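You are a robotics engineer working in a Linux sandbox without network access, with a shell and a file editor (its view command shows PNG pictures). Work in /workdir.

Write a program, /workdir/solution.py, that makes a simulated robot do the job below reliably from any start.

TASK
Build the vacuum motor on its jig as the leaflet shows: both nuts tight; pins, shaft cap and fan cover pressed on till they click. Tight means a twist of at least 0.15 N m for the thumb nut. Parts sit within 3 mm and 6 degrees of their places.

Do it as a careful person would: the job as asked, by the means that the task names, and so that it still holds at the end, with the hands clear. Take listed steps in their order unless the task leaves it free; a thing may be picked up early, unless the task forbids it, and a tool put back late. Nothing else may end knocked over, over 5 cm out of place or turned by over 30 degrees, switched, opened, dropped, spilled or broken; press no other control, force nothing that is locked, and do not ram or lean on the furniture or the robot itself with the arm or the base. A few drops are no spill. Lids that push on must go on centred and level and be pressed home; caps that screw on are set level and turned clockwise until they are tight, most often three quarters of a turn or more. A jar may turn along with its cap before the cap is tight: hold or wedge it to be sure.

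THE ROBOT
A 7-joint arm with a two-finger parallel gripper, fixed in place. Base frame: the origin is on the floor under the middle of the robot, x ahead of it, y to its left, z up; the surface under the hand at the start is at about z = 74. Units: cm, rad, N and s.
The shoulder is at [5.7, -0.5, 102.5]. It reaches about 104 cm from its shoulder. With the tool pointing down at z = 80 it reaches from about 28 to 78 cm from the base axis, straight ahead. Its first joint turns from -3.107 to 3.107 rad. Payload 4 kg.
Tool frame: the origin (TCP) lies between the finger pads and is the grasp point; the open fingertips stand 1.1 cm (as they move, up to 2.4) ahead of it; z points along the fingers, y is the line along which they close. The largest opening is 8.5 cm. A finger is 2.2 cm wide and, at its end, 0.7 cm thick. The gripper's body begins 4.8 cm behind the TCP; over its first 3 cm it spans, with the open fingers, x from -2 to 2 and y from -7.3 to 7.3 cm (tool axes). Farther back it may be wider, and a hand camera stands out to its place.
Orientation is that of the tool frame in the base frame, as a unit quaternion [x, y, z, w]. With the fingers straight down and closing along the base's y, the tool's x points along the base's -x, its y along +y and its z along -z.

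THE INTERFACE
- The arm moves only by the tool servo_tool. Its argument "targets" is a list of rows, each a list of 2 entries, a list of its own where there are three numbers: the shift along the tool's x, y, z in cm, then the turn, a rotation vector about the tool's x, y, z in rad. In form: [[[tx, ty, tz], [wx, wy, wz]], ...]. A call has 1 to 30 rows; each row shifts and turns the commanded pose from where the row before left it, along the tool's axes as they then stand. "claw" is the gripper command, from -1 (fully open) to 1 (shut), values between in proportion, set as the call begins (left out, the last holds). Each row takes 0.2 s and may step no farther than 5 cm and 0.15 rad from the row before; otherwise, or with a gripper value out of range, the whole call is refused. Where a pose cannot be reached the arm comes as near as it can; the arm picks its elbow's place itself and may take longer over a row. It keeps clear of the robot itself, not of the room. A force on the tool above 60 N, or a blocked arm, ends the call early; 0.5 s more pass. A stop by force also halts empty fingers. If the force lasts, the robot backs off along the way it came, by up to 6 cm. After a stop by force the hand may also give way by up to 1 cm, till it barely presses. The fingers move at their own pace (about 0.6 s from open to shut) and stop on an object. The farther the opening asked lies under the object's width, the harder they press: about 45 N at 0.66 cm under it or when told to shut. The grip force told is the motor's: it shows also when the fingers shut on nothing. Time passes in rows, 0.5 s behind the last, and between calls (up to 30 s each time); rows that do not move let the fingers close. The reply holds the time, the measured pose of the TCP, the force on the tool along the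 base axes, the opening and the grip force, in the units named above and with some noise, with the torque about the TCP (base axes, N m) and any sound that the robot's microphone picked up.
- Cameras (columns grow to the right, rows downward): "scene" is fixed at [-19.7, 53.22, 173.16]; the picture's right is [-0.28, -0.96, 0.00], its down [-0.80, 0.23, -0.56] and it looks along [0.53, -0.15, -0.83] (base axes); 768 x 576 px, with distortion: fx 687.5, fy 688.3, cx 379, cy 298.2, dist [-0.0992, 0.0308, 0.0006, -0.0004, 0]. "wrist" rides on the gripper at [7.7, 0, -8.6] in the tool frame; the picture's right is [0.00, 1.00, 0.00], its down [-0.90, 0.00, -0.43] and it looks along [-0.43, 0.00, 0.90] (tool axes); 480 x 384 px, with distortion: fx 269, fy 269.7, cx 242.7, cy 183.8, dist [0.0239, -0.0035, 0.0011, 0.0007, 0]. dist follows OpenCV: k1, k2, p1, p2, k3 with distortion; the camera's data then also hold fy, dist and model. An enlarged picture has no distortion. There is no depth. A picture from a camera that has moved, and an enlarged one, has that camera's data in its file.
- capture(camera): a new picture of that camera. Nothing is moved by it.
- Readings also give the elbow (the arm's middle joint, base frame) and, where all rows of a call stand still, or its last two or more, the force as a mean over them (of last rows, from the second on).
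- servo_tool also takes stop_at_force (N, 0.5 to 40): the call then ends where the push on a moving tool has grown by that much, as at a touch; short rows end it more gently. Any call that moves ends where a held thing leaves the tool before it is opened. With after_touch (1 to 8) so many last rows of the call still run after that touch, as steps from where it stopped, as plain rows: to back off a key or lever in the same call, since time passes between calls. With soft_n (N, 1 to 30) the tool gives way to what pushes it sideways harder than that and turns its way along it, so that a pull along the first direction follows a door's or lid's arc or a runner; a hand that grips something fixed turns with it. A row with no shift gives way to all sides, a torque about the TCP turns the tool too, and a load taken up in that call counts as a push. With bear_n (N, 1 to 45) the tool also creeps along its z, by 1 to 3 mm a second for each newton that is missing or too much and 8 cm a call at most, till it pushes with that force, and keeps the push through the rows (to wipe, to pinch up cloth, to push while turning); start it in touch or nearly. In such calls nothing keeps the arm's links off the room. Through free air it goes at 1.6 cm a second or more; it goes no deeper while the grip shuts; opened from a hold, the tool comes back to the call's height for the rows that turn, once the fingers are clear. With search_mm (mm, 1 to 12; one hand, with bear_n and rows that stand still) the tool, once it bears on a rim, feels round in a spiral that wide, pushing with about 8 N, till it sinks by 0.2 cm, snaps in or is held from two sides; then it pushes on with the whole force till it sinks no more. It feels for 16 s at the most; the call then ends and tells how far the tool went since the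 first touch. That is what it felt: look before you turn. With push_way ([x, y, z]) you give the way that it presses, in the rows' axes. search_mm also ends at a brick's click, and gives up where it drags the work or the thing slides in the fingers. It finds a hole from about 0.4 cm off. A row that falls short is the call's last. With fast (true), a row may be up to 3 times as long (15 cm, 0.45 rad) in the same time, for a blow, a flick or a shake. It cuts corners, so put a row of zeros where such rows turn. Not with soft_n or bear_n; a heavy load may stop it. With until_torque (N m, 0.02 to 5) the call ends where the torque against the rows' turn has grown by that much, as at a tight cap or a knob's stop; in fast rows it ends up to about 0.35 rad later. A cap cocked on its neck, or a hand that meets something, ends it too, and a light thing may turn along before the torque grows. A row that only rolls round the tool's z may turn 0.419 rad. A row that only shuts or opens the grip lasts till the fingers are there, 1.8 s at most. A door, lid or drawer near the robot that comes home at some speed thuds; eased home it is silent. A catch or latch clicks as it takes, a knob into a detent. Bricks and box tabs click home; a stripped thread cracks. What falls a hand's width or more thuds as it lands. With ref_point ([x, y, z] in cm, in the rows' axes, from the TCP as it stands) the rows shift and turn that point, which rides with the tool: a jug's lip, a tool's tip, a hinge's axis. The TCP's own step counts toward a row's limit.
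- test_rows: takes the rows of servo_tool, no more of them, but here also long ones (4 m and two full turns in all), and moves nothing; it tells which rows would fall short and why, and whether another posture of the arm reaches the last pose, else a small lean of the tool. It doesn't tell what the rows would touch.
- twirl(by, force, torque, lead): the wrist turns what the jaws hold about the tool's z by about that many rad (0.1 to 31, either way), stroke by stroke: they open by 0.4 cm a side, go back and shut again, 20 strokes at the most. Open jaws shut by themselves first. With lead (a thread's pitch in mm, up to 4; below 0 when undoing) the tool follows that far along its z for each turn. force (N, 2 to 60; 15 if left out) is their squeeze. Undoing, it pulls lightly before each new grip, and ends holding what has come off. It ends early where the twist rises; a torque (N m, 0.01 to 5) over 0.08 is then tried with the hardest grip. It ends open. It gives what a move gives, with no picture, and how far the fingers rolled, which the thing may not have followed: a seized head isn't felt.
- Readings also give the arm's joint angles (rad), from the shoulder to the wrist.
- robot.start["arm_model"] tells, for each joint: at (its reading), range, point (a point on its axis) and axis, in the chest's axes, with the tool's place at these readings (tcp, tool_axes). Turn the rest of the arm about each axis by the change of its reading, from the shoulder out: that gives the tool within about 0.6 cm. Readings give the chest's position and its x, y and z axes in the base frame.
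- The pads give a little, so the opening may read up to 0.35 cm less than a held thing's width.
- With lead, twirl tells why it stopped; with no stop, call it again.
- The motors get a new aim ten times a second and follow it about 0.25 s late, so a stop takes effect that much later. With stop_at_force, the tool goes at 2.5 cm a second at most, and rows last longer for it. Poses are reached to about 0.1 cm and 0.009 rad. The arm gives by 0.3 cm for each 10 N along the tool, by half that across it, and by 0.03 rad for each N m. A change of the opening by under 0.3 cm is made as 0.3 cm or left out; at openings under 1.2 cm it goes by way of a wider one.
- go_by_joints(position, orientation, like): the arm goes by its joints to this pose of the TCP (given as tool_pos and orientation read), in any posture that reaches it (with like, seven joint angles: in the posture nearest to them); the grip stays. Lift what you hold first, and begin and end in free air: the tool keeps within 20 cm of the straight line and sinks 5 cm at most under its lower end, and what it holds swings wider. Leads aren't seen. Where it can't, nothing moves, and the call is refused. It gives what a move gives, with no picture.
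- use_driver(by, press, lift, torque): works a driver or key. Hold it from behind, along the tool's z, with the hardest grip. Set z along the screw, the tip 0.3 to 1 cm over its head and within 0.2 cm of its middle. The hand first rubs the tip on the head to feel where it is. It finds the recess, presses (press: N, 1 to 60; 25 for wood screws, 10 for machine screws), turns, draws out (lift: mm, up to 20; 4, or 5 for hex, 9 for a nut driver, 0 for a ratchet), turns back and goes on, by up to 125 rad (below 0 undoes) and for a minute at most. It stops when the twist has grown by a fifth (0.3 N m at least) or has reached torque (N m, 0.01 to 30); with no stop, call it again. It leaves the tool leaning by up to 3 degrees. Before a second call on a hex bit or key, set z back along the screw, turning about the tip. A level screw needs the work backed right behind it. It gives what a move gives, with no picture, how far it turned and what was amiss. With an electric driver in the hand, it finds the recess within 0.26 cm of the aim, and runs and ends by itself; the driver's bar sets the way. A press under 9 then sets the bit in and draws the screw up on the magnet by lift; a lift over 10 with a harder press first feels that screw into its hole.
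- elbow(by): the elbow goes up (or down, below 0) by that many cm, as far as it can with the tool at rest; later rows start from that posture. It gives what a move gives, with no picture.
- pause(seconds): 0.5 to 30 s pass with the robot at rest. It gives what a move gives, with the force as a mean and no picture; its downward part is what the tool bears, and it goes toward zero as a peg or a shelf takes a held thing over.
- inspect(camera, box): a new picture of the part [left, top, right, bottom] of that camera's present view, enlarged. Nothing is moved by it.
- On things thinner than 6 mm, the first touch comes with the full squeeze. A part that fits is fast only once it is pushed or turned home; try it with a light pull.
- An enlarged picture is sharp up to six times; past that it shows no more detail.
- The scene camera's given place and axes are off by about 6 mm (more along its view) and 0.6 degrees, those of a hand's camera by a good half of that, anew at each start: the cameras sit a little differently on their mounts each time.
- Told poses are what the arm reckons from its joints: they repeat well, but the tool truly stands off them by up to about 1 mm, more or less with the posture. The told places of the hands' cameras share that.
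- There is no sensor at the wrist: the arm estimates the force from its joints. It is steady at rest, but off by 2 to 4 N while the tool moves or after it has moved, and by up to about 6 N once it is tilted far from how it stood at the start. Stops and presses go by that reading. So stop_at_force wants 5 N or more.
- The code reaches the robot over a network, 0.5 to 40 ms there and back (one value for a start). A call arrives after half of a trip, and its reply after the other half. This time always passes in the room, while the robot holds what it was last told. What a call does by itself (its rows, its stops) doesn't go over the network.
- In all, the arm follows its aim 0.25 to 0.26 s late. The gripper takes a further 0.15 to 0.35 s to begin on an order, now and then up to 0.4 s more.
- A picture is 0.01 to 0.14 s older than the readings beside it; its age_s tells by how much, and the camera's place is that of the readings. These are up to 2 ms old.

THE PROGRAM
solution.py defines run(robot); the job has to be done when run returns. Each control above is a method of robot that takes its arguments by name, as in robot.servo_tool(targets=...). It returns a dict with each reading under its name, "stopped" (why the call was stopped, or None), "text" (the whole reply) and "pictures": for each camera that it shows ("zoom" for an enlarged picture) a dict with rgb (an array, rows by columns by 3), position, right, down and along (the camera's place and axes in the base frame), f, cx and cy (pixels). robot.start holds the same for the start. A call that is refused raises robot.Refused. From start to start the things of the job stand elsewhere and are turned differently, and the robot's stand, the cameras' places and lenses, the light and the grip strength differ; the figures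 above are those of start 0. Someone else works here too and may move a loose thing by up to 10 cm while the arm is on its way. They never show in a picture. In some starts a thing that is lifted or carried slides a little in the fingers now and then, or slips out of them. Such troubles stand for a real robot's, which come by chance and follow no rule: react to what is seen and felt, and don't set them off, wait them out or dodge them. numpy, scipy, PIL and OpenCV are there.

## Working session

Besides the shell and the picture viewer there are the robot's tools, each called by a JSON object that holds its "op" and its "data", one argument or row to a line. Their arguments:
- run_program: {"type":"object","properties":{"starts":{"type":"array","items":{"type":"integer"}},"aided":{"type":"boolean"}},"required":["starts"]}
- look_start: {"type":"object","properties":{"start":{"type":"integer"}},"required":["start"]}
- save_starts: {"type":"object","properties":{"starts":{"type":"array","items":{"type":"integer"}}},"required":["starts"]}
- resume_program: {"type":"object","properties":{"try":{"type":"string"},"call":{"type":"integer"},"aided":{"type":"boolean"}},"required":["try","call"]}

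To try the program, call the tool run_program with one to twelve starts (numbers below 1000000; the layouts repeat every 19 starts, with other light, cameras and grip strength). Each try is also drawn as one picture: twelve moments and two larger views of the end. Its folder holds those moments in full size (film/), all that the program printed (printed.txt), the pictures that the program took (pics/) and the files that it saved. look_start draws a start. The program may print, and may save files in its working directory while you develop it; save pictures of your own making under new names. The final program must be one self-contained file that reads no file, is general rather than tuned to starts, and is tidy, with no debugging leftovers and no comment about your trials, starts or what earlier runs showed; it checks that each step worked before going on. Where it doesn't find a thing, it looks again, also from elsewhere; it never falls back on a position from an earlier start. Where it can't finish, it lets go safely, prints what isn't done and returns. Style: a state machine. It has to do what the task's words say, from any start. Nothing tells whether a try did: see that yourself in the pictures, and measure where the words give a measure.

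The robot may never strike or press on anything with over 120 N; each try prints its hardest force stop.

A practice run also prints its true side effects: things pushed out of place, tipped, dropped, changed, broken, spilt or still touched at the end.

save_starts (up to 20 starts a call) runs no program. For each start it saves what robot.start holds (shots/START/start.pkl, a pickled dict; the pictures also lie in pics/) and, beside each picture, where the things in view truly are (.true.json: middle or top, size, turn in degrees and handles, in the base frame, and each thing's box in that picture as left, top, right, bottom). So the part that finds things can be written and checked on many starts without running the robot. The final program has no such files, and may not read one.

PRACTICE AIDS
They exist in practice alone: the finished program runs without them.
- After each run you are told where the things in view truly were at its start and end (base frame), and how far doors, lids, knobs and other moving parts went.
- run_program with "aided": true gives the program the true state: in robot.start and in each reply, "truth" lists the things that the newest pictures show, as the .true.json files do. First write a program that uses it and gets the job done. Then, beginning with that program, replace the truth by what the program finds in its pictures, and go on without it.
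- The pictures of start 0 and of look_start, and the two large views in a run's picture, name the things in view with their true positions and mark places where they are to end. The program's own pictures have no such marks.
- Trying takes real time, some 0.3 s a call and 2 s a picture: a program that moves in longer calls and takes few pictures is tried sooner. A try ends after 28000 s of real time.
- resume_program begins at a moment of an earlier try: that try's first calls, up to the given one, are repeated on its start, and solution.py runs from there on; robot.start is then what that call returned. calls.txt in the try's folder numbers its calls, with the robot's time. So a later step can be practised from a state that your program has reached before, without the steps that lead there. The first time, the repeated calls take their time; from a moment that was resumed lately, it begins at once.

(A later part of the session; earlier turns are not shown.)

```bash
cd /workdir/dev; cat m4_vision.py m5_finder.py
```

```text
from m3_parts import *


# ---------------------------------------------------------------- pictures and how a shape is fitted to them

def ramp(value, low, high):
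    return np.clip((value - low) / (high - low), 0.0, 1.0)


def eye_of(data):
    axes = Rotation.from_matrix(np.column_stack([data["right"], data["down"], data["along"]])).as_matrix()
    return pose(data["position"], axes)


class Picture:
    """An undistorted picture with the pose of its camera (x right, y down, z along the view).

    hand is the gripper as it stood at that moment, for it may hide things.
    """

    def __init__(self, data, eye, hand=None):
        self.rgb, self.f = data["rgb"], data["f"]
        self.centre = np.array([data["cx"], data["cy"]])
        self.size = np.array(self.rgb.shape[1::-1])
        self.eye, self.hand = eye, hand
        self.tone = cv2.GaussianBlur(np.log(self.rgb.astype(np.float32) + 25), (0, 0), 0.8)
        self.grains = {}

    def project(self, points):
        seen = (points - self.eye[:3, 3]) @ self.eye[:3, :3]
        return self.centre + self.f * seen[..., :2] / np.maximum(seen[..., 2:], 0.5)

    def inside(self, pixels, margin=2):
        near = np.abs(pixels - (self.size - 1) / 2) <= (self.size - 1) / 2 - margin
        return near[..., 0] & near[..., 1]

    def scale(self, point):
        """Pixels to the cm at that point."""
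        return self.f / max((point - self.eye[:3, 3]) @ self.eye[:3, 2], 0.5)

    def read(self, layer, pixels, outside=0.0):
        """The layer's values at the pixels."""
        index = np.rint(pixels).astype(np.int32)
        values = layer[np.clip(index[..., 1], 0, self.size[1] - 1), np.clip(index[..., 0], 0, self.size[0] - 1)]
        return np.where(self.inside(pixels, 0), values, outside)

    def normals(self, points, directions):
        along = self.project(points + 0.01 * directions) - self.project(points)
        along /= np.maximum(np.linalg.norm(along, axis=-1, keepdims=True), 1e-9)
        return along[..., ::-1] * [1, -1]

    def grain(self, blur):
        """Edges as complex numbers: the size tells how clear one is, the angle is twice that of its normal."""
        blur = 1.5 ** round(np.log(max(blur, 0.7)) / np.log(1.5))
        if blur not in self.grains:
            tone = cv2.GaussianBlur(self.tone, (0, 0), blur)
            slope = (cv2.Sobel(tone, -1, 1, 0) + 1j * cv2.Sobel(tone, -1, 0, 1)) * (np.hypot(blur, 1.0) / 8)
            field = (slope ** 2).sum(2)
            self.grains[blur] = (field / (np.abs(field) + 0.09 ** 2)).astype(np.complex64)
        return self.grains[blur]

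    def agreement(self, pixels, normals, blur):
        """How well edges with these normals lie at the pixels, from -1 to 1."""
        return (self.read(self.grain(blur), pixels) * (normals[..., 0] - 1j * normals[..., 1]) ** 2).real

    @cached_property
    def colours(self):
        """How much each pixel is of each named colour, from 0 to 1."""
        red, green, blue = np.moveaxis(np.log(cv2.GaussianBlur(self.rgb.astype(np.float32), (0, 0), 0.8) + 10), 2, 0)
        warm, cold, light = red - green, blue - green, np.maximum(np.maximum(red, green), blue)
        shades = {"mat": ramp(-warm, 0.14, 0.28) * ramp(-cold, 0.0, 0.1),
                  "red": ramp(warm, 0.25, 0.5) * ramp(warm + 2 * cold, -0.2, 0.2),
                  "blue": ramp(cold, 0.15, 0.35) * ramp(-warm, 0.15, 0.35),
                  "dark": ramp(np.percentile(light, 70) - light, 0.5, 1.1)}
        shades["warm"] = ramp(warm - cold, 0.25, 0.6) * (1 - shades["red"])
        shades["dim"] = 1 - np.max([shades[name] for name in ("mat", "red", "blue", "warm")], axis=0)
        shades["pale"] = shades["dim"] * (1 - shades["dark"])
        shades["hole"] = np.maximum(shades["mat"], shades["dark"])
        return shades

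    def edge_offsets(self, pixels, normals, reach):
        """How far along each normal the likeliest edge lies within reach (pixels), and how clear it is (0 to 1)."""
        count = int(np.ceil(reach)) + 2
        steps = np.arange(-count, count + 1.0)
        spots = pixels[:, None] + steps[:, None] * normals[:, None]
        side = normals[:, None, ::-1] * [1, -1]
        profile = sum(cv2.remap(self.tone, (spots + k * side).astype(np.float32), None, cv2.INTER_LINEAR,
                                borderMode=cv2.BORDER_REPLICATE) for k in (-1.5, 0.0, 1.5)) / 3
        slope = np.linalg.norm(profile[:, 2:] - profile[:, :-2], axis=2) / 2
        before, here, after = slope[:, :-2], slope[:, 1:-1], slope[:, 2:]
        clear = np.where((here >= before) & (here > after), here ** 2 / (here ** 2 + 0.045 ** 2), 0.0)
        best = np.argmax(clear * here ** 0.3 * np.exp(-(steps[2:-2] / reach) ** 2), axis=1)
        pick = np.arange(len(pixels)), best
        fine = 0.5 * (before[pick] - after[pick]) / np.minimum(before[pick] - 2 * here[pick] + after[pick], -1e-9)
        return steps[2:-2][best] + np.clip(fine, -0.5, 0.5), clear[pick]


def in_sight(points, eye, things):
    """Which points none of the things hides from eye."""
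    way = eye - points
    length = np.linalg.norm(way, axis=1)[:, None]
    rays = points[:, None] + (np.minimum(0.12 * 1.14 ** np.arange(42), length - 4.0) / length)[..., None] * way[:, None]
    hidden = np.zeros(rays.shape[:2], bool)
    for thing in things:
        near = np.linalg.norm(rays - thing.middle, axis=2) < thing.kind.radius
        if near.any():
            hidden[near] |= thing.distance(rays[near]) < -0.035
    return ~hidden.any(1)


def shown_edges(thing, picture, others=()):
    """The edge samples of the thing, in its own frame, that the picture should show."""
    eye = picture.eye[:3, 3]
    edges = thing.kind.outline(carry(inverse(thing.pose), eye))
    edges = edges[picture.inside(picture.project(carry(thing.pose, edges[:, :3])), 3)]
    screens = [thing] + [other for other in list(others) + [picture.hand] if other not in (None, thing)]
    return edges[in_sight(carry(thing.pose, edges[:, :3]), eye, screens)]


def misfits(picture, place, edges, reach):
    """For edge samples at that place: the points, how far the picture's edges lie off them (cm), how that changes
    as a point moves, and how clear the edges are. reach is in cm."""
    points = carry(place, edges[:, :3])
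    pixels, normals = picture.project(points), picture.normals(points, edges[:, 3:] @ place[:3, :3].T)
    scale = picture.scale(points.mean(0))
    offsets, clear = picture.edge_offsets(pixels, normals, np.clip(reach * scale, 1.5, 30))
    depth = (points - picture.eye[:3, 3]) @ picture.eye[:3, 2]
    slopes = np.column_stack([picture.f * normals, -((pixels - picture.centre) * normals).sum(1)])
    slopes = slopes @ picture.eye[:3, :3].T / (depth[:, None] * scale)
    return points, offsets / scale, slopes, clear * picture.inside(pixels)


def trust(picture, point, offsets, clear, reach):
    """Weights for misfits, which fall off as they grow beyond what reach allows."""
    return clear / (1 + (offsets / max(reach / 2.5, 0.7 / picture.scale(point))) ** 2) ** 2


def seek(thing, views, spread, about):
    """The step, drawn within the spread, that lays the thing's edges best on those of the pictures."""
    dice, best, width = np.random.default_rng(0), np.zeros(6), np.array(spread, float)
    size = max(np.max(width[:3]), np.max(width[3:]) * thing.kind.radius * 0.6)
    while size > 0.08:
        steps = np.vstack([best, best + dice.normal(size=(700, 6)) * width])
        scores = -0.006 * ((steps / spread) ** 2).sum(1)
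        turns = Rotation.from_rotvec(steps[:, 3:]).as_matrix()
        for picture, edges in views:
            edges = edges[::1 + len(edges) // 120]
            points = carry(thing.pose, edges[:, :3])
            moved = np.einsum("kij,nj->kni", turns, carry(inverse(about), points)) + steps[:, None, :3]
            normals = picture.normals(points, edges[:, 3:] @ thing.pose[:3, :3].T)
            blur = min(0.2 * size, 0.15 * thing.kind.radius) * picture.scale(thing.middle)
            scores += picture.agreement(picture.project(carry(about, moved)), normals, blur).mean(1) / len(views)
        best, width, size = steps[np.argmax(scores)], width * 0.45, size * 0.45
    return best


def fit(thing, pictures, spread, others=(), about=None):
    """Fits the thing to the pictures. Gives its pose and the share of its edges that the pictures bear out.

    spread tells how far it may be off: shifts along and turns round the axes of the pose about, which is the
    thing's middle with the base's axes unless it is given.
    """
    spread = np.maximum(spread, 1e-4)
    about = pose(thing.middle) if about is None else about

    def views_at(place):
        views = [(picture, shown_edges(Thing(thing.kind, place), picture, screens)) for picture in pictures]
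        return [view for view in views if len(view[1]) >= 12]

    def place_of(step):
        return about @ nudge(step) @ inverse(about) @ thing.pose

    screens = [other for other in others if other is not thing]
    views = views_at(thing.pose)
    if not views:
        return thing.pose, 0.0
    step = seek(thing, views, spread, about)
    views = views_at(place_of(step))
    for reach in (0.2, 0.15, 0.12, 0.09, 0.07, 0.06):
        matrix, pull = np.diag(spread ** -2.0), -step / spread ** 2
        for picture, edges in views:
            points, offsets, slopes, clear = misfits(picture, place_of(step), edges, reach)
            slopes = slopes @ about[:3, :3]
            rows = np.hstack([slopes, np.cross(carry(inverse(about), points) - step[:3], slopes)])
            noise = 0.05 + 1.0 / picture.scale(thing.middle)
            weighted = rows.T * trust(picture, thing.middle, offsets, clear, reach) / noise ** 2
            matrix, pull = matrix + weighted @ rows, pull + weighted @ offsets
        step = step + np.linalg.solve(matrix, pull)
    return place_of(step), support(place_of(step), views)


def support(place, views):
    """The share of the edges in the views that lie on clear edges of the pictures."""
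    shares = []
    for picture, edges in views:
        points = carry(place, edges[:, :3])
        normals = picture.normals(points, edges[:, 3:] @ place[:3, :3].T)
        shares.append(picture.agreement(picture.project(points), normals, 0.025 * picture.scale(points.mean(0))))
    return float(np.concatenate(shares).mean()) if shares else 0.0


def fit_mount(thing, pictures, others):
    """Fits a level thing and the camera's place on the hand together; gives the thing's pose and the camera's error."""
    eyes, step = [picture.eye for picture in pictures], np.zeros(12)
    spread = np.array([2.0, 2.0, 1.0, 0.002, 0.002, 0.1, 0.4, 0.4, 0.4, 0.008, 0.008, 0.008])
    about, place = pose(thing.middle), thing.pose
    for slack, reach in ((0.5, 0.1), (0.1, 0.1), (0.0, 0.1), (0.0, 0.08), (0.0, 0.06), (0.0, 0.06)):
        matrix, pull = np.diag(spread ** -2.0), -step / spread ** 2
        for picture in pictures:
            seen = Thing(thing.kind, place)
            if slack:
                seen.pose, _ = fit(seen, [picture], slack * np.array([1, 1, 0.5, 0.02, 0.02, 0.06]), others=())
            edges = shown_edges(seen, picture, [other for other in others if other is not thing])
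            points, offsets, slopes, clear = misfits(picture, seen.pose, edges, reach)
            weights = trust(picture, thing.middle, offsets, clear, reach) / 0.06 ** 2
            offsets = offsets + (slopes * (points - carry(place, edges[:, :3]))).sum(1)
            own = slopes @ picture.eye[:3, :3]
            rows = np.hstack([slopes, np.cross(points - about[:3, 3], slopes),
                              -own, -np.cross(carry(inverse(picture.eye), points), own)])
            matrix, pull = matrix + rows.T * weights @ rows, pull + rows.T * weights @ offsets
        step = step + np.linalg.solve(matrix, pull)
        place = about @ nudge(step[:6]) @ inverse(about) @ thing.pose
        for picture, eye in zip(pictures, eyes):
            picture.eye = eye @ nudge(step[6:])
    return place, nudge(step[6:])
from m4_vision import *


# ---------------------------------------------------------------- finding things

class Likeness:
    """What a thing looks like from above in one of its rests: spots of each colour, spots beside it, and edges."""

    def __init__(self, kind, rest):
        self.kind, self.rest = kind, rest
        self.cell = np.clip(kind.radius / 22, 0.07, 0.3)
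        span = np.arange(-kind.radius - 1, kind.radius + 1, self.cell)
        heights = np.arange(carry(rest, kind.skin)[:, 2].max() + 0.005, 0, -0.07)
        grid = np.stack(np.meshgrid(span, span, heights, indexing="ij"), -1)
        own = carry(inverse(rest), grid)
        shapes = kind.paint + kind.solids
        within = np.stack([shape.distance(own) <= 0.03 for shape in shapes], -1)
        covered, first = within.any((2, 3)), within.any(3).argmax(2)
        rows, columns = np.indices(first.shape)
        tops = grid[rows, columns, first]
        names = np.array([shape.colour or "" for shape in shapes])[within[rows, columns, first].argmax(2)]
        self.spots = {}
        for name in sorted(set(names[covered]) - {""}):
            depth = ndimage.distance_transform_edt(covered & (names == name))
            if depth.max() * self.cell >= 0.2:
                self.spots[name] = thinned(tops[depth >= min(0.6 * depth.max(), 0.5 / self.cell)], 20)
        gap, nearest = ndimage.distance_transform_edt(~covered, return_indices=True)
        beside = np.dstack([tops[..., :2], tops[nearest[0], nearest[1], 2] * 0.7])
        self.beside = thinned(beside[np.abs(gap * self.cell - 0.6) < self.cell], 24)
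        eye = np.array([0.01, 0.0, 500.0])
        edges = kind.outline(carry(inverse(rest), eye))
        edges = thinned(edges[in_sight(carry(rest, edges[:, :3]), eye, [Thing(kind, rest)])], 60)
        self.edges = np.hstack([carry(rest, edges[:, :3]), edges[:, 3:] @ rest[:3, :3].T])
        self.edges = self.edges[np.abs(self.edges[:, 5]) < 0.7]
        self.pace = np.clip(kind.radius / 9, 0.2, 0.7)
        period = kind.period if abs(rest[2, 2]) > 0.99 else 2 * np.pi
        self.yaws = np.linspace(0, period, 1 + int(period * min(kind.radius / self.pace / 1.6, 5)))[:-1 if period else 1]

    def colouring(self, picture, places, beside=True):
        """How well the picture's colours suit the thing at each of the places (poses of the floor under it)."""
        def share(name, spots):
            points = np.einsum("kij,nj->kni", places[:, :3, :3], spots) + places[:, None, :3, 3]
            return picture.read(picture.colours[name], picture.project(points), 0.6).mean(1)

        shares = [share(name, spots) + 0.05 for name, spots in self.spots.items()]
        return np.prod(shares, axis=0) ** (1 / len(shares)) * (ramp(share("mat", self.beside), 0.1, 0.6) if beside else 1)

    def scan(self, picture, floor, shelf):
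        """The likeliest places in one picture, with their scores: on the mat, or on top of the thing shelf."""
        rays = (np.array([(0, 0), (1, 0), (0, 1), (1, 1)]) * picture.size - picture.centre) / picture.f
        rays = np.column_stack([rays, np.ones(4)]) @ picture.eye[:3, :3].T
        seen = picture.eye[:3, 3] + rays * ((floor - picture.eye[2, 3]) / np.minimum(rays[:, 2], -0.4))[:, None]
        seen, beside = (shelf.skin, False) if shelf else (seen, True)
        xs, ys = (np.arange(seen[:, k].min(), seen[:, k].max(), self.pace) for k in (0, 1))
        grid = np.stack(np.meshgrid(xs, ys, [floor]), -1).reshape(-1, 3)
        grid = grid[picture.inside(picture.project(grid + Z * self.edges[:, 2].mean()), 6)]
        grid = grid[shelf.distance(grid) < 0.1] if shelf else grid
        for name, spots in self.spots.items():
            grid = grid[self.has_near(picture, name, grid, spots)]
        if not len(grid):
            return []
        best = []
        for yaw in self.yaws:
            places = np.tile(spin(Z, yaw), (len(grid), 1, 1))
            places[:, :3, 3] = grid
            scores = self.colouring(picture, places, beside)
            places, scores = places[scores > 0.25], scores[scores > 0.25]
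            if len(places):
                points = carry(spin(Z, yaw), self.edges[:, :3]) + places[:, None, :3, 3]
                normals = picture.normals(points[len(points) // 2], carry(spin(Z, yaw), self.edges[:, 3:]))
                blur = 0.5 * self.pace * picture.scale(grid.mean(0))
                pixels = picture.project(points)
                shown = np.maximum(picture.inside(pixels).mean(1), 0.4)
                scores = scores * picture.agreement(pixels, normals, blur).mean(1) / shown ** 0.6
                best += [(scores[k], places[k]) for k in np.argsort(-scores)[:25] if scores[k] > 0.06]
        return best

    def has_near(self, picture, name, grid, spots):
        """Whether that colour shows near enough to each grid point for the thing to be there."""
        size = 2 * int(np.linalg.norm(spots[:, :2], axis=1).min() * picture.scale(grid.mean(0)) + 2) + 1 if len(grid) else 1
        layer = cv2.dilate(picture.colours[name].astype(np.float32), np.ones((min(size, 201),) * 2, np.uint8))
        return picture.read(layer, picture.project(grid + Z * spots[:, 2].mean())) > 0.3


def thinned(rows, count):
    return rows[np.unique(np.linspace(0, len(rows) - 1, count).astype(int))] if len(rows) else rows


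@lru_cache(None)
def likeness_of(kind, index):
    return Likeness(kind, kind.rests[index])


def sightings(kind, pictures, floor, others=(), rests=(0,), shelf=None, most=6):
    """Where the pictures seem to show a thing of that kind, best first, as pairs of a score and a thing."""
    guesses = [(score, place, likeness_of(kind, index)) for index in rests for picture in pictures
               for score, place in likeness_of(kind, index).scan(picture, floor, shelf)]
    tried, found = [], []
    for _, place, likeness in sorted(guesses, key=lambda guess: -guess[0]):
        thing = Thing(kind, place @ likeness.rest)
        if len(tried) == most:
            break
        if any(apart(place, old) < 0.5 * kind.radius and same is likeness for old, same in tried):
            continue
        if any(overlap(thing, other) for other in others):
            continue
        tried.append((place, likeness))
        shots = best_shots(thing, pictures)
        yaw = 0.15 * (len(likeness.yaws) > 1)
        thing.pose, borne = fit(thing, shots, (0.4, 0.4, 0.03, 0, 0, yaw), others)
        under = (thing.pose @ inverse(likeness.rest))[None]
        found.append((borne * max(likeness.colouring(shot, under, not shelf)[0] for shot in shots), thing))
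    return sorted(found, key=lambda pair: -pair[0])


def overlap(one, other):
    """Whether two things would stand in each other, so that one of them can't be there."""
    if np.linalg.norm(one.middle - other.middle) > one.kind.radius + other.kind.radius:
        return False
    small, large = sorted((one, other), key=lambda thing: thing.kind.radius)
    return np.mean(large.distance(small.skin) < 0.05) > 0.3 or np.linalg.norm(one.middle - other.middle) < 1.0


def best_shots(thing, pictures):
    """The one or two pictures that show the most of the thing, and from most nearly above."""
    def merit(picture):
        way = picture.eye[:3, 3] - thing.middle
        return picture.inside(picture.project(thing.skin)).mean() + 0.3 * unit(way)[2]

    ranked = sorted(pictures, key=merit, reverse=True)
    return [picture for picture in ranked[:2] if merit(picture) > merit(ranked[0]) - 0.15]
```

```bash
cd /workdir/dev; cat m6_hand.py m7_arm.py m8_bench.py
```

```text
from m5_finder import *


# ---------------------------------------------------------------- the hand's shape and the arm's reach

SHOULDER = np.array([6.0, 0.0, 102.5])
UPPER_ARM, FOREARM, WRIST = 42.1, 31.4, 30.95
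WIDEST = 8.52
PAD = 1.1


def tip_of(opening):
    """How far the fingertips stand ahead of the TCP."""
    return np.sqrt(5.715 ** 2 - (opening / 2 - 0.49) ** 2) - 3.28


def tip_corners(opening):
    return np.array([(x, s * (opening / 2 + y), tip_of(opening)) for x in (-PAD, PAD) for y in (0, 0.7) for s in SIDES])


def hand_at(tool, opening):
    return Thing(hand_kind(round(float(opening), 1)), tool)


@lru_cache(None)
def hand_kind(opening):
    """The gripper in the tool frame; what lies farther from the fingertips has more of a margin round it."""
    gap, tip = opening / 2, tip_of(opening)
    finger = [(PAD, gap, gap + 0.7, tip - 3.75, tip), (0.7, gap, gap + 1.35, tip - 3.9, tip - 0.62),
              (1.4, gap, gap + 3.0, tip - 6.1, tip - 3.8), (1.5, gap + 1.5, 7.1, -9.0, tip - 4.6)]
    solids = [Box((-x, x), (s * y0, s * y1), (z0, z1)) for x, y0, y1, z0, z1 in finger for s in SIDES]
    solids += [Box((-2.0, 2.0), (-5.5, 5.5), (-10.2, max(tip - 6.0, -4.8))),
               Box((-5.9, 0), (-2.1, 2.1), (-12.5, -7.9)), Box((6.0, 10.5), (-2.8, 2.8), (-14.0, -7.7)),
               Box((0, 8.4), (-5.0, 5.0), (-17.2, -13.2)), Round(4.1, -14, -10.0), Round(5.2, -36, -14)]
    return Kind("hand", solids, [np.zeros((0, 6))])


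def tool_at(joints):
    """The tool's pose at these joint angles, to within a cm or so."""
    upper = turn(Z * joints[0]) @ turn(Y * joints[1])
    fore = upper @ turn(-Z * joints[2]) @ turn(Y * joints[3])
    axes = fore @ turn(-Z * joints[4]) @ turn(Y * joints[5]) @ turn(Z * (np.pi - joints[6]))
    return pose(SHOULDER + UPPER_ARM * upper[:, 2] + FOREARM * fore[:, 2] + WRIST * axes[:, 2], axes)


def joints_for(tool, like=np.zeros(7)):
    """The joint angles for the pose with the elbow up, and with the wrist turned the way nearest to like."""
    way = wrist_of(tool) - SHOULDER
    length = np.linalg.norm(way)
    raised = np.arccos(np.clip((UPPER_ARM ** 2 + length ** 2 - FOREARM ** 2) / (2 * UPPER_ARM * length), -1, 1))
    folded = np.arccos(np.clip((length ** 2 - UPPER_ARM ** 2 - FOREARM ** 2) / (2 * UPPER_ARM * FOREARM), -1, 1))
    bearing, leaning = heading(way), np.arccos(way[2] / length) - raised
    x, _, z = tool[:3, :3].T @ turn(Z * bearing) @ turn(Y * (leaning + folded))
    swing = like[4] + wrap(-heading(z) - like[4], np.pi)
    bend = np.arctan2(z @ level(-swing), z[2])
    roll = like[6] + wrap(np.pi - heading(x @ turn(-Z * swing) @ turn(Y * bend)) - like[6])
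    return np.array([bearing, leaning, 0.0, folded, swing, bend, roll])


def wrist_of(tool):
    return tool[:3, 3] - WRIST * tool[:3, 2]


def slack(joints):
    """How near the arm is to a limit of its joints; below 0 it is beyond one."""
    return min(joints[3] - 0.32, 2.38 - joints[3], 1.9 - abs(joints[5]), 2.7 - abs(joints[6]))


def raised(tool, height):
    """The pose that much higher, drawn toward the robot and leant outward as far as the arm's joints ask."""
    tool = shift(z=height) @ tool
    for _ in range(12):
        way = wrist_of(tool) - SHOULDER
        over = np.linalg.norm(way[:2]) - np.sqrt(72.6 ** 2 - way[2] ** 2)
        tool = pose(-max(over, 0.0) * level(heading(way))) @ tool
        if joints_for(tool)[5] < 1.92:
            break
        tool = pose(tool[:3, 3], turn(0.05 * np.cross(level(heading(way)), Z)) @ tool[:3, :3])
    return tool


def gap_between(one, others, most):
    """The least distance between one thing and the others, or most where it is more than that."""
    skin = one.skin
    for other in others:
        if one.distance(other.middle) < other.kind.radius + most:
            near = skin[np.linalg.norm(skin - other.middle, axis=1) < other.kind.radius + most]
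            if len(near):
                most = min(most, other.distance(near).min())
            if most > 0 and other.kind.radius < 10:
                most = min(most, one.distance(other.skin).min())
            if most <= 0:
                break
    return most


def clearance(tool, opening, things, floor, most=0.5):
    """How far hand and forearm keep from the things; below 0 where they touch them or the floor."""
    hand, (bearing, leaning) = hand_at(tool, opening), joints_for(tool)[:2]
    if hand.skin[:, 2].min() < floor + 0.05:
        return -1.0
    elbow = SHOULDER + UPPER_ARM * (np.sin(leaning) * level(bearing) + np.cos(leaning) * Z)
    forearm = np.linspace(wrist_of(tool), elbow, 9)
    for thing in things:
        if thing.middle[2] + thing.kind.radius > forearm[:, 2].min() - 7:
            most = min(most, thing.distance(forearm).min() - 6.0)
    return gap_between(hand, things, most)


def joint_path(start, first, goal, last):
    """Poses and joint angles from start to goal, a row apart, as the joints turn evenly from first to last."""
    misses = [step_of(inverse(tool_at(joints)) @ tool) for tool, joints in ((start, first), (goal, last))]
    rough = [tool_at(joints) for joints in np.linspace(first, last, 7)]
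    rows = max(max(np.linalg.norm(step[:3]) / 4.7, np.linalg.norm(step[3:]) / 0.143)
               for step in (step_of(inverse(a) @ b) for a, b in zip(rough, rough[1:])))
    count = 2 + int(6 * rows)
    angles = np.linspace(first, last, count)
    return [tool_at(joints) @ nudge(miss) for joints, miss in zip(angles, np.linspace(*misses, count))], angles


def straight_path(start, goal, pace=4.0, turn_pace=0.13):
    """Poses on the straight line from start to goal, no more than a row apart."""
    step = step_of(inverse(start) @ goal)
    count = 1 + int(max(np.linalg.norm(step[:3]) / pace, np.linalg.norm(step[3:]) / turn_pace))
    return [start @ nudge(step * k / count) for k in range(1, count + 1)]


def rows_through(poses):
    return [row for a, b in zip(poses, poses[1:]) if not np.allclose(a, b, atol=0.005)
            for row in straight_path(a, b, 4.95, 0.149)] or poses[-1:]
from m6_hand import *


# ---------------------------------------------------------------- the robot

STILL = [[0.0, 0.0, 0.0], [0.0, 0.0, 0.0]]


class Dropped(Trouble):
    """What the fingers held is no longer between them."""


class Arm:
    """Moves the tool and takes pictures with the hand's camera."""

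    def __init__(self, robot):
        self.robot = robot
        self.lens = robot.start["pictures"]["wrist"]
        self.drift = np.zeros(6)
        self.mounts, self.mount_error = [], np.eye(4)
        self.held, self.held_width = None, 0.0
        self.pose = self.aim = None
        self.note(robot.start)
        self.mount = inverse(self.told) @ eye_of(self.lens)

    def note(self, reply, doubt=1.0):
        """Takes in a reply. The pose that the motors aim at is reckoned from the rows; doubt tells how far that
        reckoning gives way to the measured pose, which the joints' friction scatters."""
        before = self.pose
        self.reply, self.opening, self.joints = reply, reply["opening"], np.array(reply["joint angles"])
        self.told = pose(reply["tool_pos"], Rotation.from_quat(reply["orientation"]).as_matrix())
        self.pose = pose(self.told[:3, 3] + self.drift[:3], turn(self.drift[3:]) @ self.told[:3, :3])
        off = step_of(inverse(self.aim) @ self.pose) if doubt < 1 else None
        near = doubt < 1 and np.linalg.norm(off[:3]) < 0.3 and np.linalg.norm(off[3:]) < 0.025
        self.aim = self.aim @ nudge(doubt * off) if near else self.pose
        if self.held:
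            self.held.pose = self.pose @ inverse(before) @ self.held.pose
            if self.opening < self.held_width - min(0.6, 0.55 * self.held_width):
                raise Dropped(f"the {self.held.kind.name} left the fingers")
        return reply

    def run(self, path, rest=1, **options):
        """Goes through the poses, and tells why it stopped short of the last one, if it did."""
        path = path + path[-1:] * rest
        for first in range(0, len(path), 30):
            part = path[first:first + 30]
            steps = [step_of(inverse(a) @ b) for a, b in zip([self.aim] + part, part)]
            reply = self.robot.servo_tool(targets=[[step[:3].tolist(), step[3:].tolist()] for step in steps], **options)
            self.aim = part[-1]
            if self.note(reply, 1.0 if reply["stopped"] else 0.3)["stopped"]:
                return reply["stopped"]
        return None

    def move(self, goal, within=0.4, pace=4.0, **options):
        """Goes straight to the goal, and again where it ends too far off."""
        for _ in range(3):
            stopped = self.run(straight_path(self.aim, goal, pace), **options)
            if stopped or apart(self.pose, goal) < within:
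                return stopped
        return None

    def swing(self, goal, joints):
        """Goes to the goal by the joints, into that posture."""
        axes = Rotation.from_matrix(turn(-self.drift[3:]) @ goal[:3, :3]).as_quat()
        try:
            reply = self.robot.go_by_joints(position=(goal[:3, 3] - self.drift[:3]).tolist(), orientation=axes.tolist(),
                                            like=joints.tolist())
        except self.robot.Refused:
            return "refused"
        self.aim = goal
        return self.note(reply, 1.0 if reply["stopped"] else 0.3)["stopped"]

    def feel(self, way, force, pace=0.5):
        """Goes along way (a shift in the base frame) till the push has grown by force; tells whether it did."""
        return bool(self.run(straight_path(self.aim, pose(way) @ self.aim, pace), stop_at_force=force))

    def creep(self, way, pace=0.1):
        """Moves the motors' aim by way (a shift in the base frame), whether the tool can follow or not."""
        count = int(np.ceil(np.linalg.norm(way) / pace - 0.01))
        row = [(self.pose[:3, :3].T @ way / count).tolist(), STILL[1]]
        return self.note(self.robot.servo_tool(targets=[row] * count))

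    def bear(self, way, force, seconds, **options):
        """Pushes along the direction way with that force."""
        way = (self.pose[:3, :3].T @ way).tolist()
        rows = [STILL] * int(seconds / 0.2)
        return self.note(self.robot.servo_tool(targets=rows, bear_n=force, push_way=way, **options))

    def open_to(self, opening):
        self.held = None
        self.note(self.robot.servo_tool(targets=[STILL], claw=float(np.clip(1 - 2 * opening / WIDEST, -1, 1))), 0.0)

    def rise(self, height):
        return self.move(raised(self.aim, height), within=1.0)

    def picture(self, points=None, box=(0, 0, 480, 384)):
        """A picture, enlarged round the points or to the box."""
        if points is not None:
            seen = carry(inverse(self.pose @ self.mount @ self.mount_error), points)
            pixels = [self.lens["cx"], self.lens["cy"]] + self.lens["f"] * seen[:, :2] / np.maximum(seen[:, 2:], 1)
            size = np.array(self.lens["rgb"].shape[1::-1])
            low, high = np.clip(pixels.min(0), 0, size), np.clip(pixels.max(0), 0, size)
            half = size * np.clip(((high - low) / size).max(), 1 / 6, 1) / 2
            middle = np.clip((low + high) / 2, half, size - half)
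            box = np.concatenate([middle - half, middle + half])
        data = self.robot.inspect(camera="wrist", box=[int(round(edge)) for edge in box])["pictures"]["zoom"]
        eye = eye_of(data)
        if self.mounts is not None:
            self.mounts.append(step_of(inverse(self.told @ self.mount) @ eye))
        tool = eye @ inverse(self.mount)
        self.drift = np.concatenate([tool[:3, 3] - self.told[:3, 3], step_of(tool @ inverse(self.told))[3:]])
        self.note(self.reply, 0.0)
        return Picture(data, eye @ self.mount_error, hand_at(self.pose, self.opening))

    def picture_of(self, thing, margin=0.8):
        return self.picture(np.vstack([thing.skin + s * margin * axis for s in SIDES for axis in (X, Y, Z)]))

    def settle_mount(self, error):
        """Fixes the camera's told place on the tool as the mean of those seen, and how its true place differs."""
        self.mount, self.mounts, self.mount_error = self.mount @ nudge(np.mean(self.mounts, axis=0)), None, error

    def view_pose(self, point, distance, yaw, slant):
        """The tool's pose that shows the point in the free upper half of the picture.

        The camera is on the hand's side toward yaw and looks that way, slant from straight down."""
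        ray = turn(Y * 0.2) @ self.mount[:3, 2]
        axes = hand_axes(yaw, slant + angle_between(ray, Z))
        return pose(point - axes @ (self.mount[:3, 3] + distance * ray), axes)
from m7_arm import *


# ---------------------------------------------------------------- what is known of the bench

LARGE = (BRACKET, IMPELLER, COVER, FRAME, STATOR, ROTOR, SEAL)
SMALL = (HOLDER, HOLDER, BEARING, BEARING, NUT, NUT, SPACER, COLLAR, CAP, PIN, PIN)
LIKELY = 0.22
MAP_CORNER, MAP_SIZE, MAP_CELL = np.array([-60.0, -120.0]), (380, 480), 0.5


class Bench:
    """Keeps track of the fixtures, the loose parts and the parts that are built in."""

    def __init__(self, arm):
        self.arm, self.floor = arm, 74.0
        self.jig = self.stand = self.leaflet = None
        self.loose, self.built, self.missing = [], [], list(LARGE + SMALL)
        cells = np.moveaxis(np.indices(MAP_SIZE), 0, -1) * MAP_CELL + MAP_CORNER
        self.cells = np.dstack([cells, np.full(MAP_SIZE, self.floor)])
        self.table = np.zeros(MAP_SIZE, bool)

    def things(self, but=None):
        return [thing for thing in [self.jig, self.stand, self.leaflet] + self.built + self.loose
                if thing not in (None, but)]

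    # ------------------------------------------------------------ getting about

    def route(self, goal, lifts):
        """Poses and joint angles that take the hand, and what it holds, from over its place to over the goal."""
        arm, things = self.arm, self.things(but=self.arm.held)

        def free(tool, margin):
            load = arm.held and Thing(arm.held.kind, tool @ inverse(arm.pose) @ arm.held.pose)
            if load and (gap_between(load, things, margin) < margin or load.skin[:, 2].min() < self.floor + margin):
                return False
            return clearance(tool, arm.opening, things, self.floor + margin, margin) >= margin

        for margin in (2.0, 0.6):
            for lift in lifts:
                height = max(arm.aim[2, 3], goal[2, 3]) + lift
                up, over = (raised(tool, max(height - tool[2, 3], 0)) for tool in (arm.aim, goal))
                first = arm.joints + joints_for(up, arm.joints) - joints_for(arm.aim, arm.joints)
                across, angles = joint_path(up, first, over, joints_for(over, joints_for(goal)))
                if all(free(tool, margin) for tool in across[1:]) \
                        and all(free(tool, 0.01) for end in (up, over) for tool in straight_path(end, arm.aim if end is up else goal, 2.0)[:-1]):
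                    return across, angles
        raise Trouble("the arm finds no way there")

    def travel(self, goal):
        """Goes up, across and down to the goal: by rows where the arm is at ease, else by its joints."""
        arm = self.arm
        for attempt, lifts in enumerate(((-50, -6, 0, 3, 6, 10, 14, 19, 25), (3, 6, 10, 14, 19, 25), (12, 18, 25))):
            across, angles = self.route(goal, lifts)
            if not attempt and angles[:, 5].min() > 0.5 and abs(angles[0, 2]) < 0.45:
                stopped = arm.run(rows_through([arm.aim] + across + [goal]))
            else:
                stopped = apart(arm.aim, across[0]) > 0.1 and arm.move(across[0], within=2.0)
                legs = 1 + int(np.abs(angles[-1] - angles[0])[:6].max() / 0.9)
                for k in np.linspace(0, len(across) - 1, legs + 1).round().astype(int)[1:]:
                    stopped = stopped or arm.swing(across[k], angles[k])
                stopped = stopped or (apart(arm.aim, goal) > 0.1 and arm.move(goal))
            if not stopped and apart(arm.pose, goal) < 0.6:
                return
        raise Trouble("the arm does not get there")

    def view(self, point, distance, swing=0.0, slant=0.0):
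        """Takes the camera to where it looks at the point, as nearly in the way asked as arm and room allow."""
        arm, bearing = self.arm, heading(point - SHOULDER)
        ways = [(abs(more) + abs(aside) * 0.6 + back / 25, more, aside, back) for back in (0, 6, 14)
                for more in (0, 0.15, 0.3, 0.45, 0.6, 0.8, -0.2) for aside in (0, -0.4, 0.4, -0.9, 0.9, -1.5, 1.5)]
        for _, more, aside, back in sorted(ways):
            tool = arm.view_pose(point, distance + back, bearing + np.clip(swing + aside, -2.2, 2.2), slant + more)
            joints = joints_for(tool)
            if slack(joints) > 0 and joints[5] > 0.2 \
                    and clearance(tool, arm.opening, self.things(but=arm.held), self.floor + 2, 2.0) >= 2.0:
                return self.travel(tool)
        raise Trouble("the camera can't get there")

    # ------------------------------------------------------------ looking over the whole bench

    def sweep(self, offset=0.0):
        """Pictures from an arc round the robot, to both sides for as long as the mat shows in them."""
        arm, pictures = self.arm, []
        first = heading((self.jig.middle if self.jig else arm.pose[:3, 3]) - SHOULDER) + offset
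        rings = [(42, 42, 0.0), (64, 42, 0.0), (88, 47, 0.45)]
        for bearings in (first - 0.48 * np.arange(5), first + 0.48 * np.arange(1, 6)):
            for bearing in bearings[np.abs(bearings) < 1.8]:
                shots = []
                for radius, distance, slant in rings:
                    point = SHOULDER * [1, 1, 0] + radius * level(bearing) + self.floor * Z
                    self.travel(arm.view_pose(point, distance, bearing, slant))
                    shots += [arm.picture(box=box) for box in ((15, 10, 265, 210), (215, 10, 465, 210))]
                rings.reverse()
                shots = [shot for shot in shots if shot.colours["mat"].mean() > 0.1]
                pictures += shots
                if len(shots) < 3:
                    break
        return pictures

    def map_table(self, pictures):
        """Finds the table's outline and the leaflet's foot from where the mat shows."""
        mat, seen = np.zeros(MAP_SIZE, bool), np.zeros(MAP_SIZE, bool)
        for picture in pictures:
            pixels = picture.project(self.cells)
            seen |= picture.inside(pixels)
            mat |= picture.read(picture.colours["mat"], pixels) > 0.6
        outline = hull_of(largest_patch(ndimage.binary_opening(mat, iterations=3)))
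        self.table = cv2.fillConvexPoly(np.zeros(MAP_SIZE, np.uint8), outline[:, ::-1].copy(), 1) > 0
        covered = ndimage.binary_erosion(self.table, iterations=4) & seen & ~mat
        for thing in self.things(but=self.leaflet):
            covered[covered] = thing.distance(self.cells[covered] + 0.5 * Z) > 2.0
        covered = largest_patch(ndimage.binary_opening(covered, iterations=3))
        if covered.sum() * MAP_CELL ** 2 > 150:
            corners = cv2.approxPolyDP(hull_of(covered), 4, True)[:, 0] * MAP_CELL + MAP_CORNER
            sides = [(np.append((a + b) / 2, self.floor), np.append(b - a, 0))
                     for a, b in zip(corners, np.roll(corners, -1, 0))]
            back = self.cells[covered].mean(0) - self.jig.middle
            middle, side = max(sides, key=lambda s: np.cross(s[1], unit(back))[2])
            self.leaflet = Thing(LEAFLET, pose(middle) @ spin(Z, heading(side)) @ spin(X, np.radians(60)))

    def area(self):
        return MAP_CORNER, MAP_CORNER + np.array(MAP_SIZE) * MAP_CELL

    def on_table(self, point, margin=0.0):
        index = np.rint((point[:2] + margin * circle(1, 0, count=8)[:, :2] - MAP_CORNER) / MAP_CELL).astype(int)
        return self.table[tuple(np.clip(index, 0, np.array(MAP_SIZE) - 1).T)].all()

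    def find_fixtures(self, pictures):
        for name, kind in (("jig", JIG), ("stand", STAND)):
            found = sightings(kind, pictures, self.floor, self.things())
            if getattr(self, name) is None and found and found[0][0] > LIKELY:
                setattr(self, name, found[0][1])
        return self.jig is not None and self.stand is not None

    def find_missing(self, pictures, fallen=False):
        """Looks in the pictures for the parts whose places aren't known; with fallen, however they may lie."""
        for group in [[kind] for kind in LARGE] + [list(dict.fromkeys(SMALL))]:
            found = []
            for kind in (kind for kind in group if kind in self.missing):
                rests = range(len(kind.rests)) if fallen else (0,)
                found += sightings(kind, pictures, self.floor, self.things(), rests)
                if fallen or kind.radius < 2:
                    for shelf, height in self.shelves():
                        found += sightings(kind, pictures, height, self.things(), rests, shelf)
            for score, thing in sorted(found, key=lambda pair: -pair[0]):
                if score > LIKELY and thing.kind in self.missing and not any(overlap(thing, t) for t in self.things()):
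                    self.missing.remove(thing.kind)
                    self.loose.append(thing)

    def shelves(self):
        """The flat things on which a small part may lie, each with the height of its top."""
        tops = {JIG: PLATE_TOP, IMPELLER: 1.0, BRACKET: 2.08, STAND: 3.15}
        return [(thing, thing.pose[2, 3] + tops[thing.kind]) for thing in self.things()
                if thing.kind in tops and thing not in self.built]

    def calibrate(self):
        """Looks at the jig from several sides, which tells both where it is and how the camera sits on the hand."""
        arm, jig, pictures = self.arm, self.jig, []
        for swing, slant in ((1.7, 0.0), (1.0, 0.5), (0.0, 0.35), (0.0, -0.3), (-1.0, 0.5), (-1.7, 0.0)):
            self.view(jig.middle, 29, swing, slant)
            pictures.append(arm.picture_of(jig, 1.2))
        jig.pose, error = fit_mount(jig, pictures, self.things())
        arm.settle_mount(error)
        self.floor = jig.pose[2, 3]


def hull_of(patch):
    return cv2.convexHull(np.argwhere(patch).astype(np.int32))[:, 0]


def largest_patch(mask):
    labels, count = ndimage.label(mask)
    return labels == 1 + np.argmax(np.bincount(labels.ravel(), minlength=count + 2)[1:])
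```

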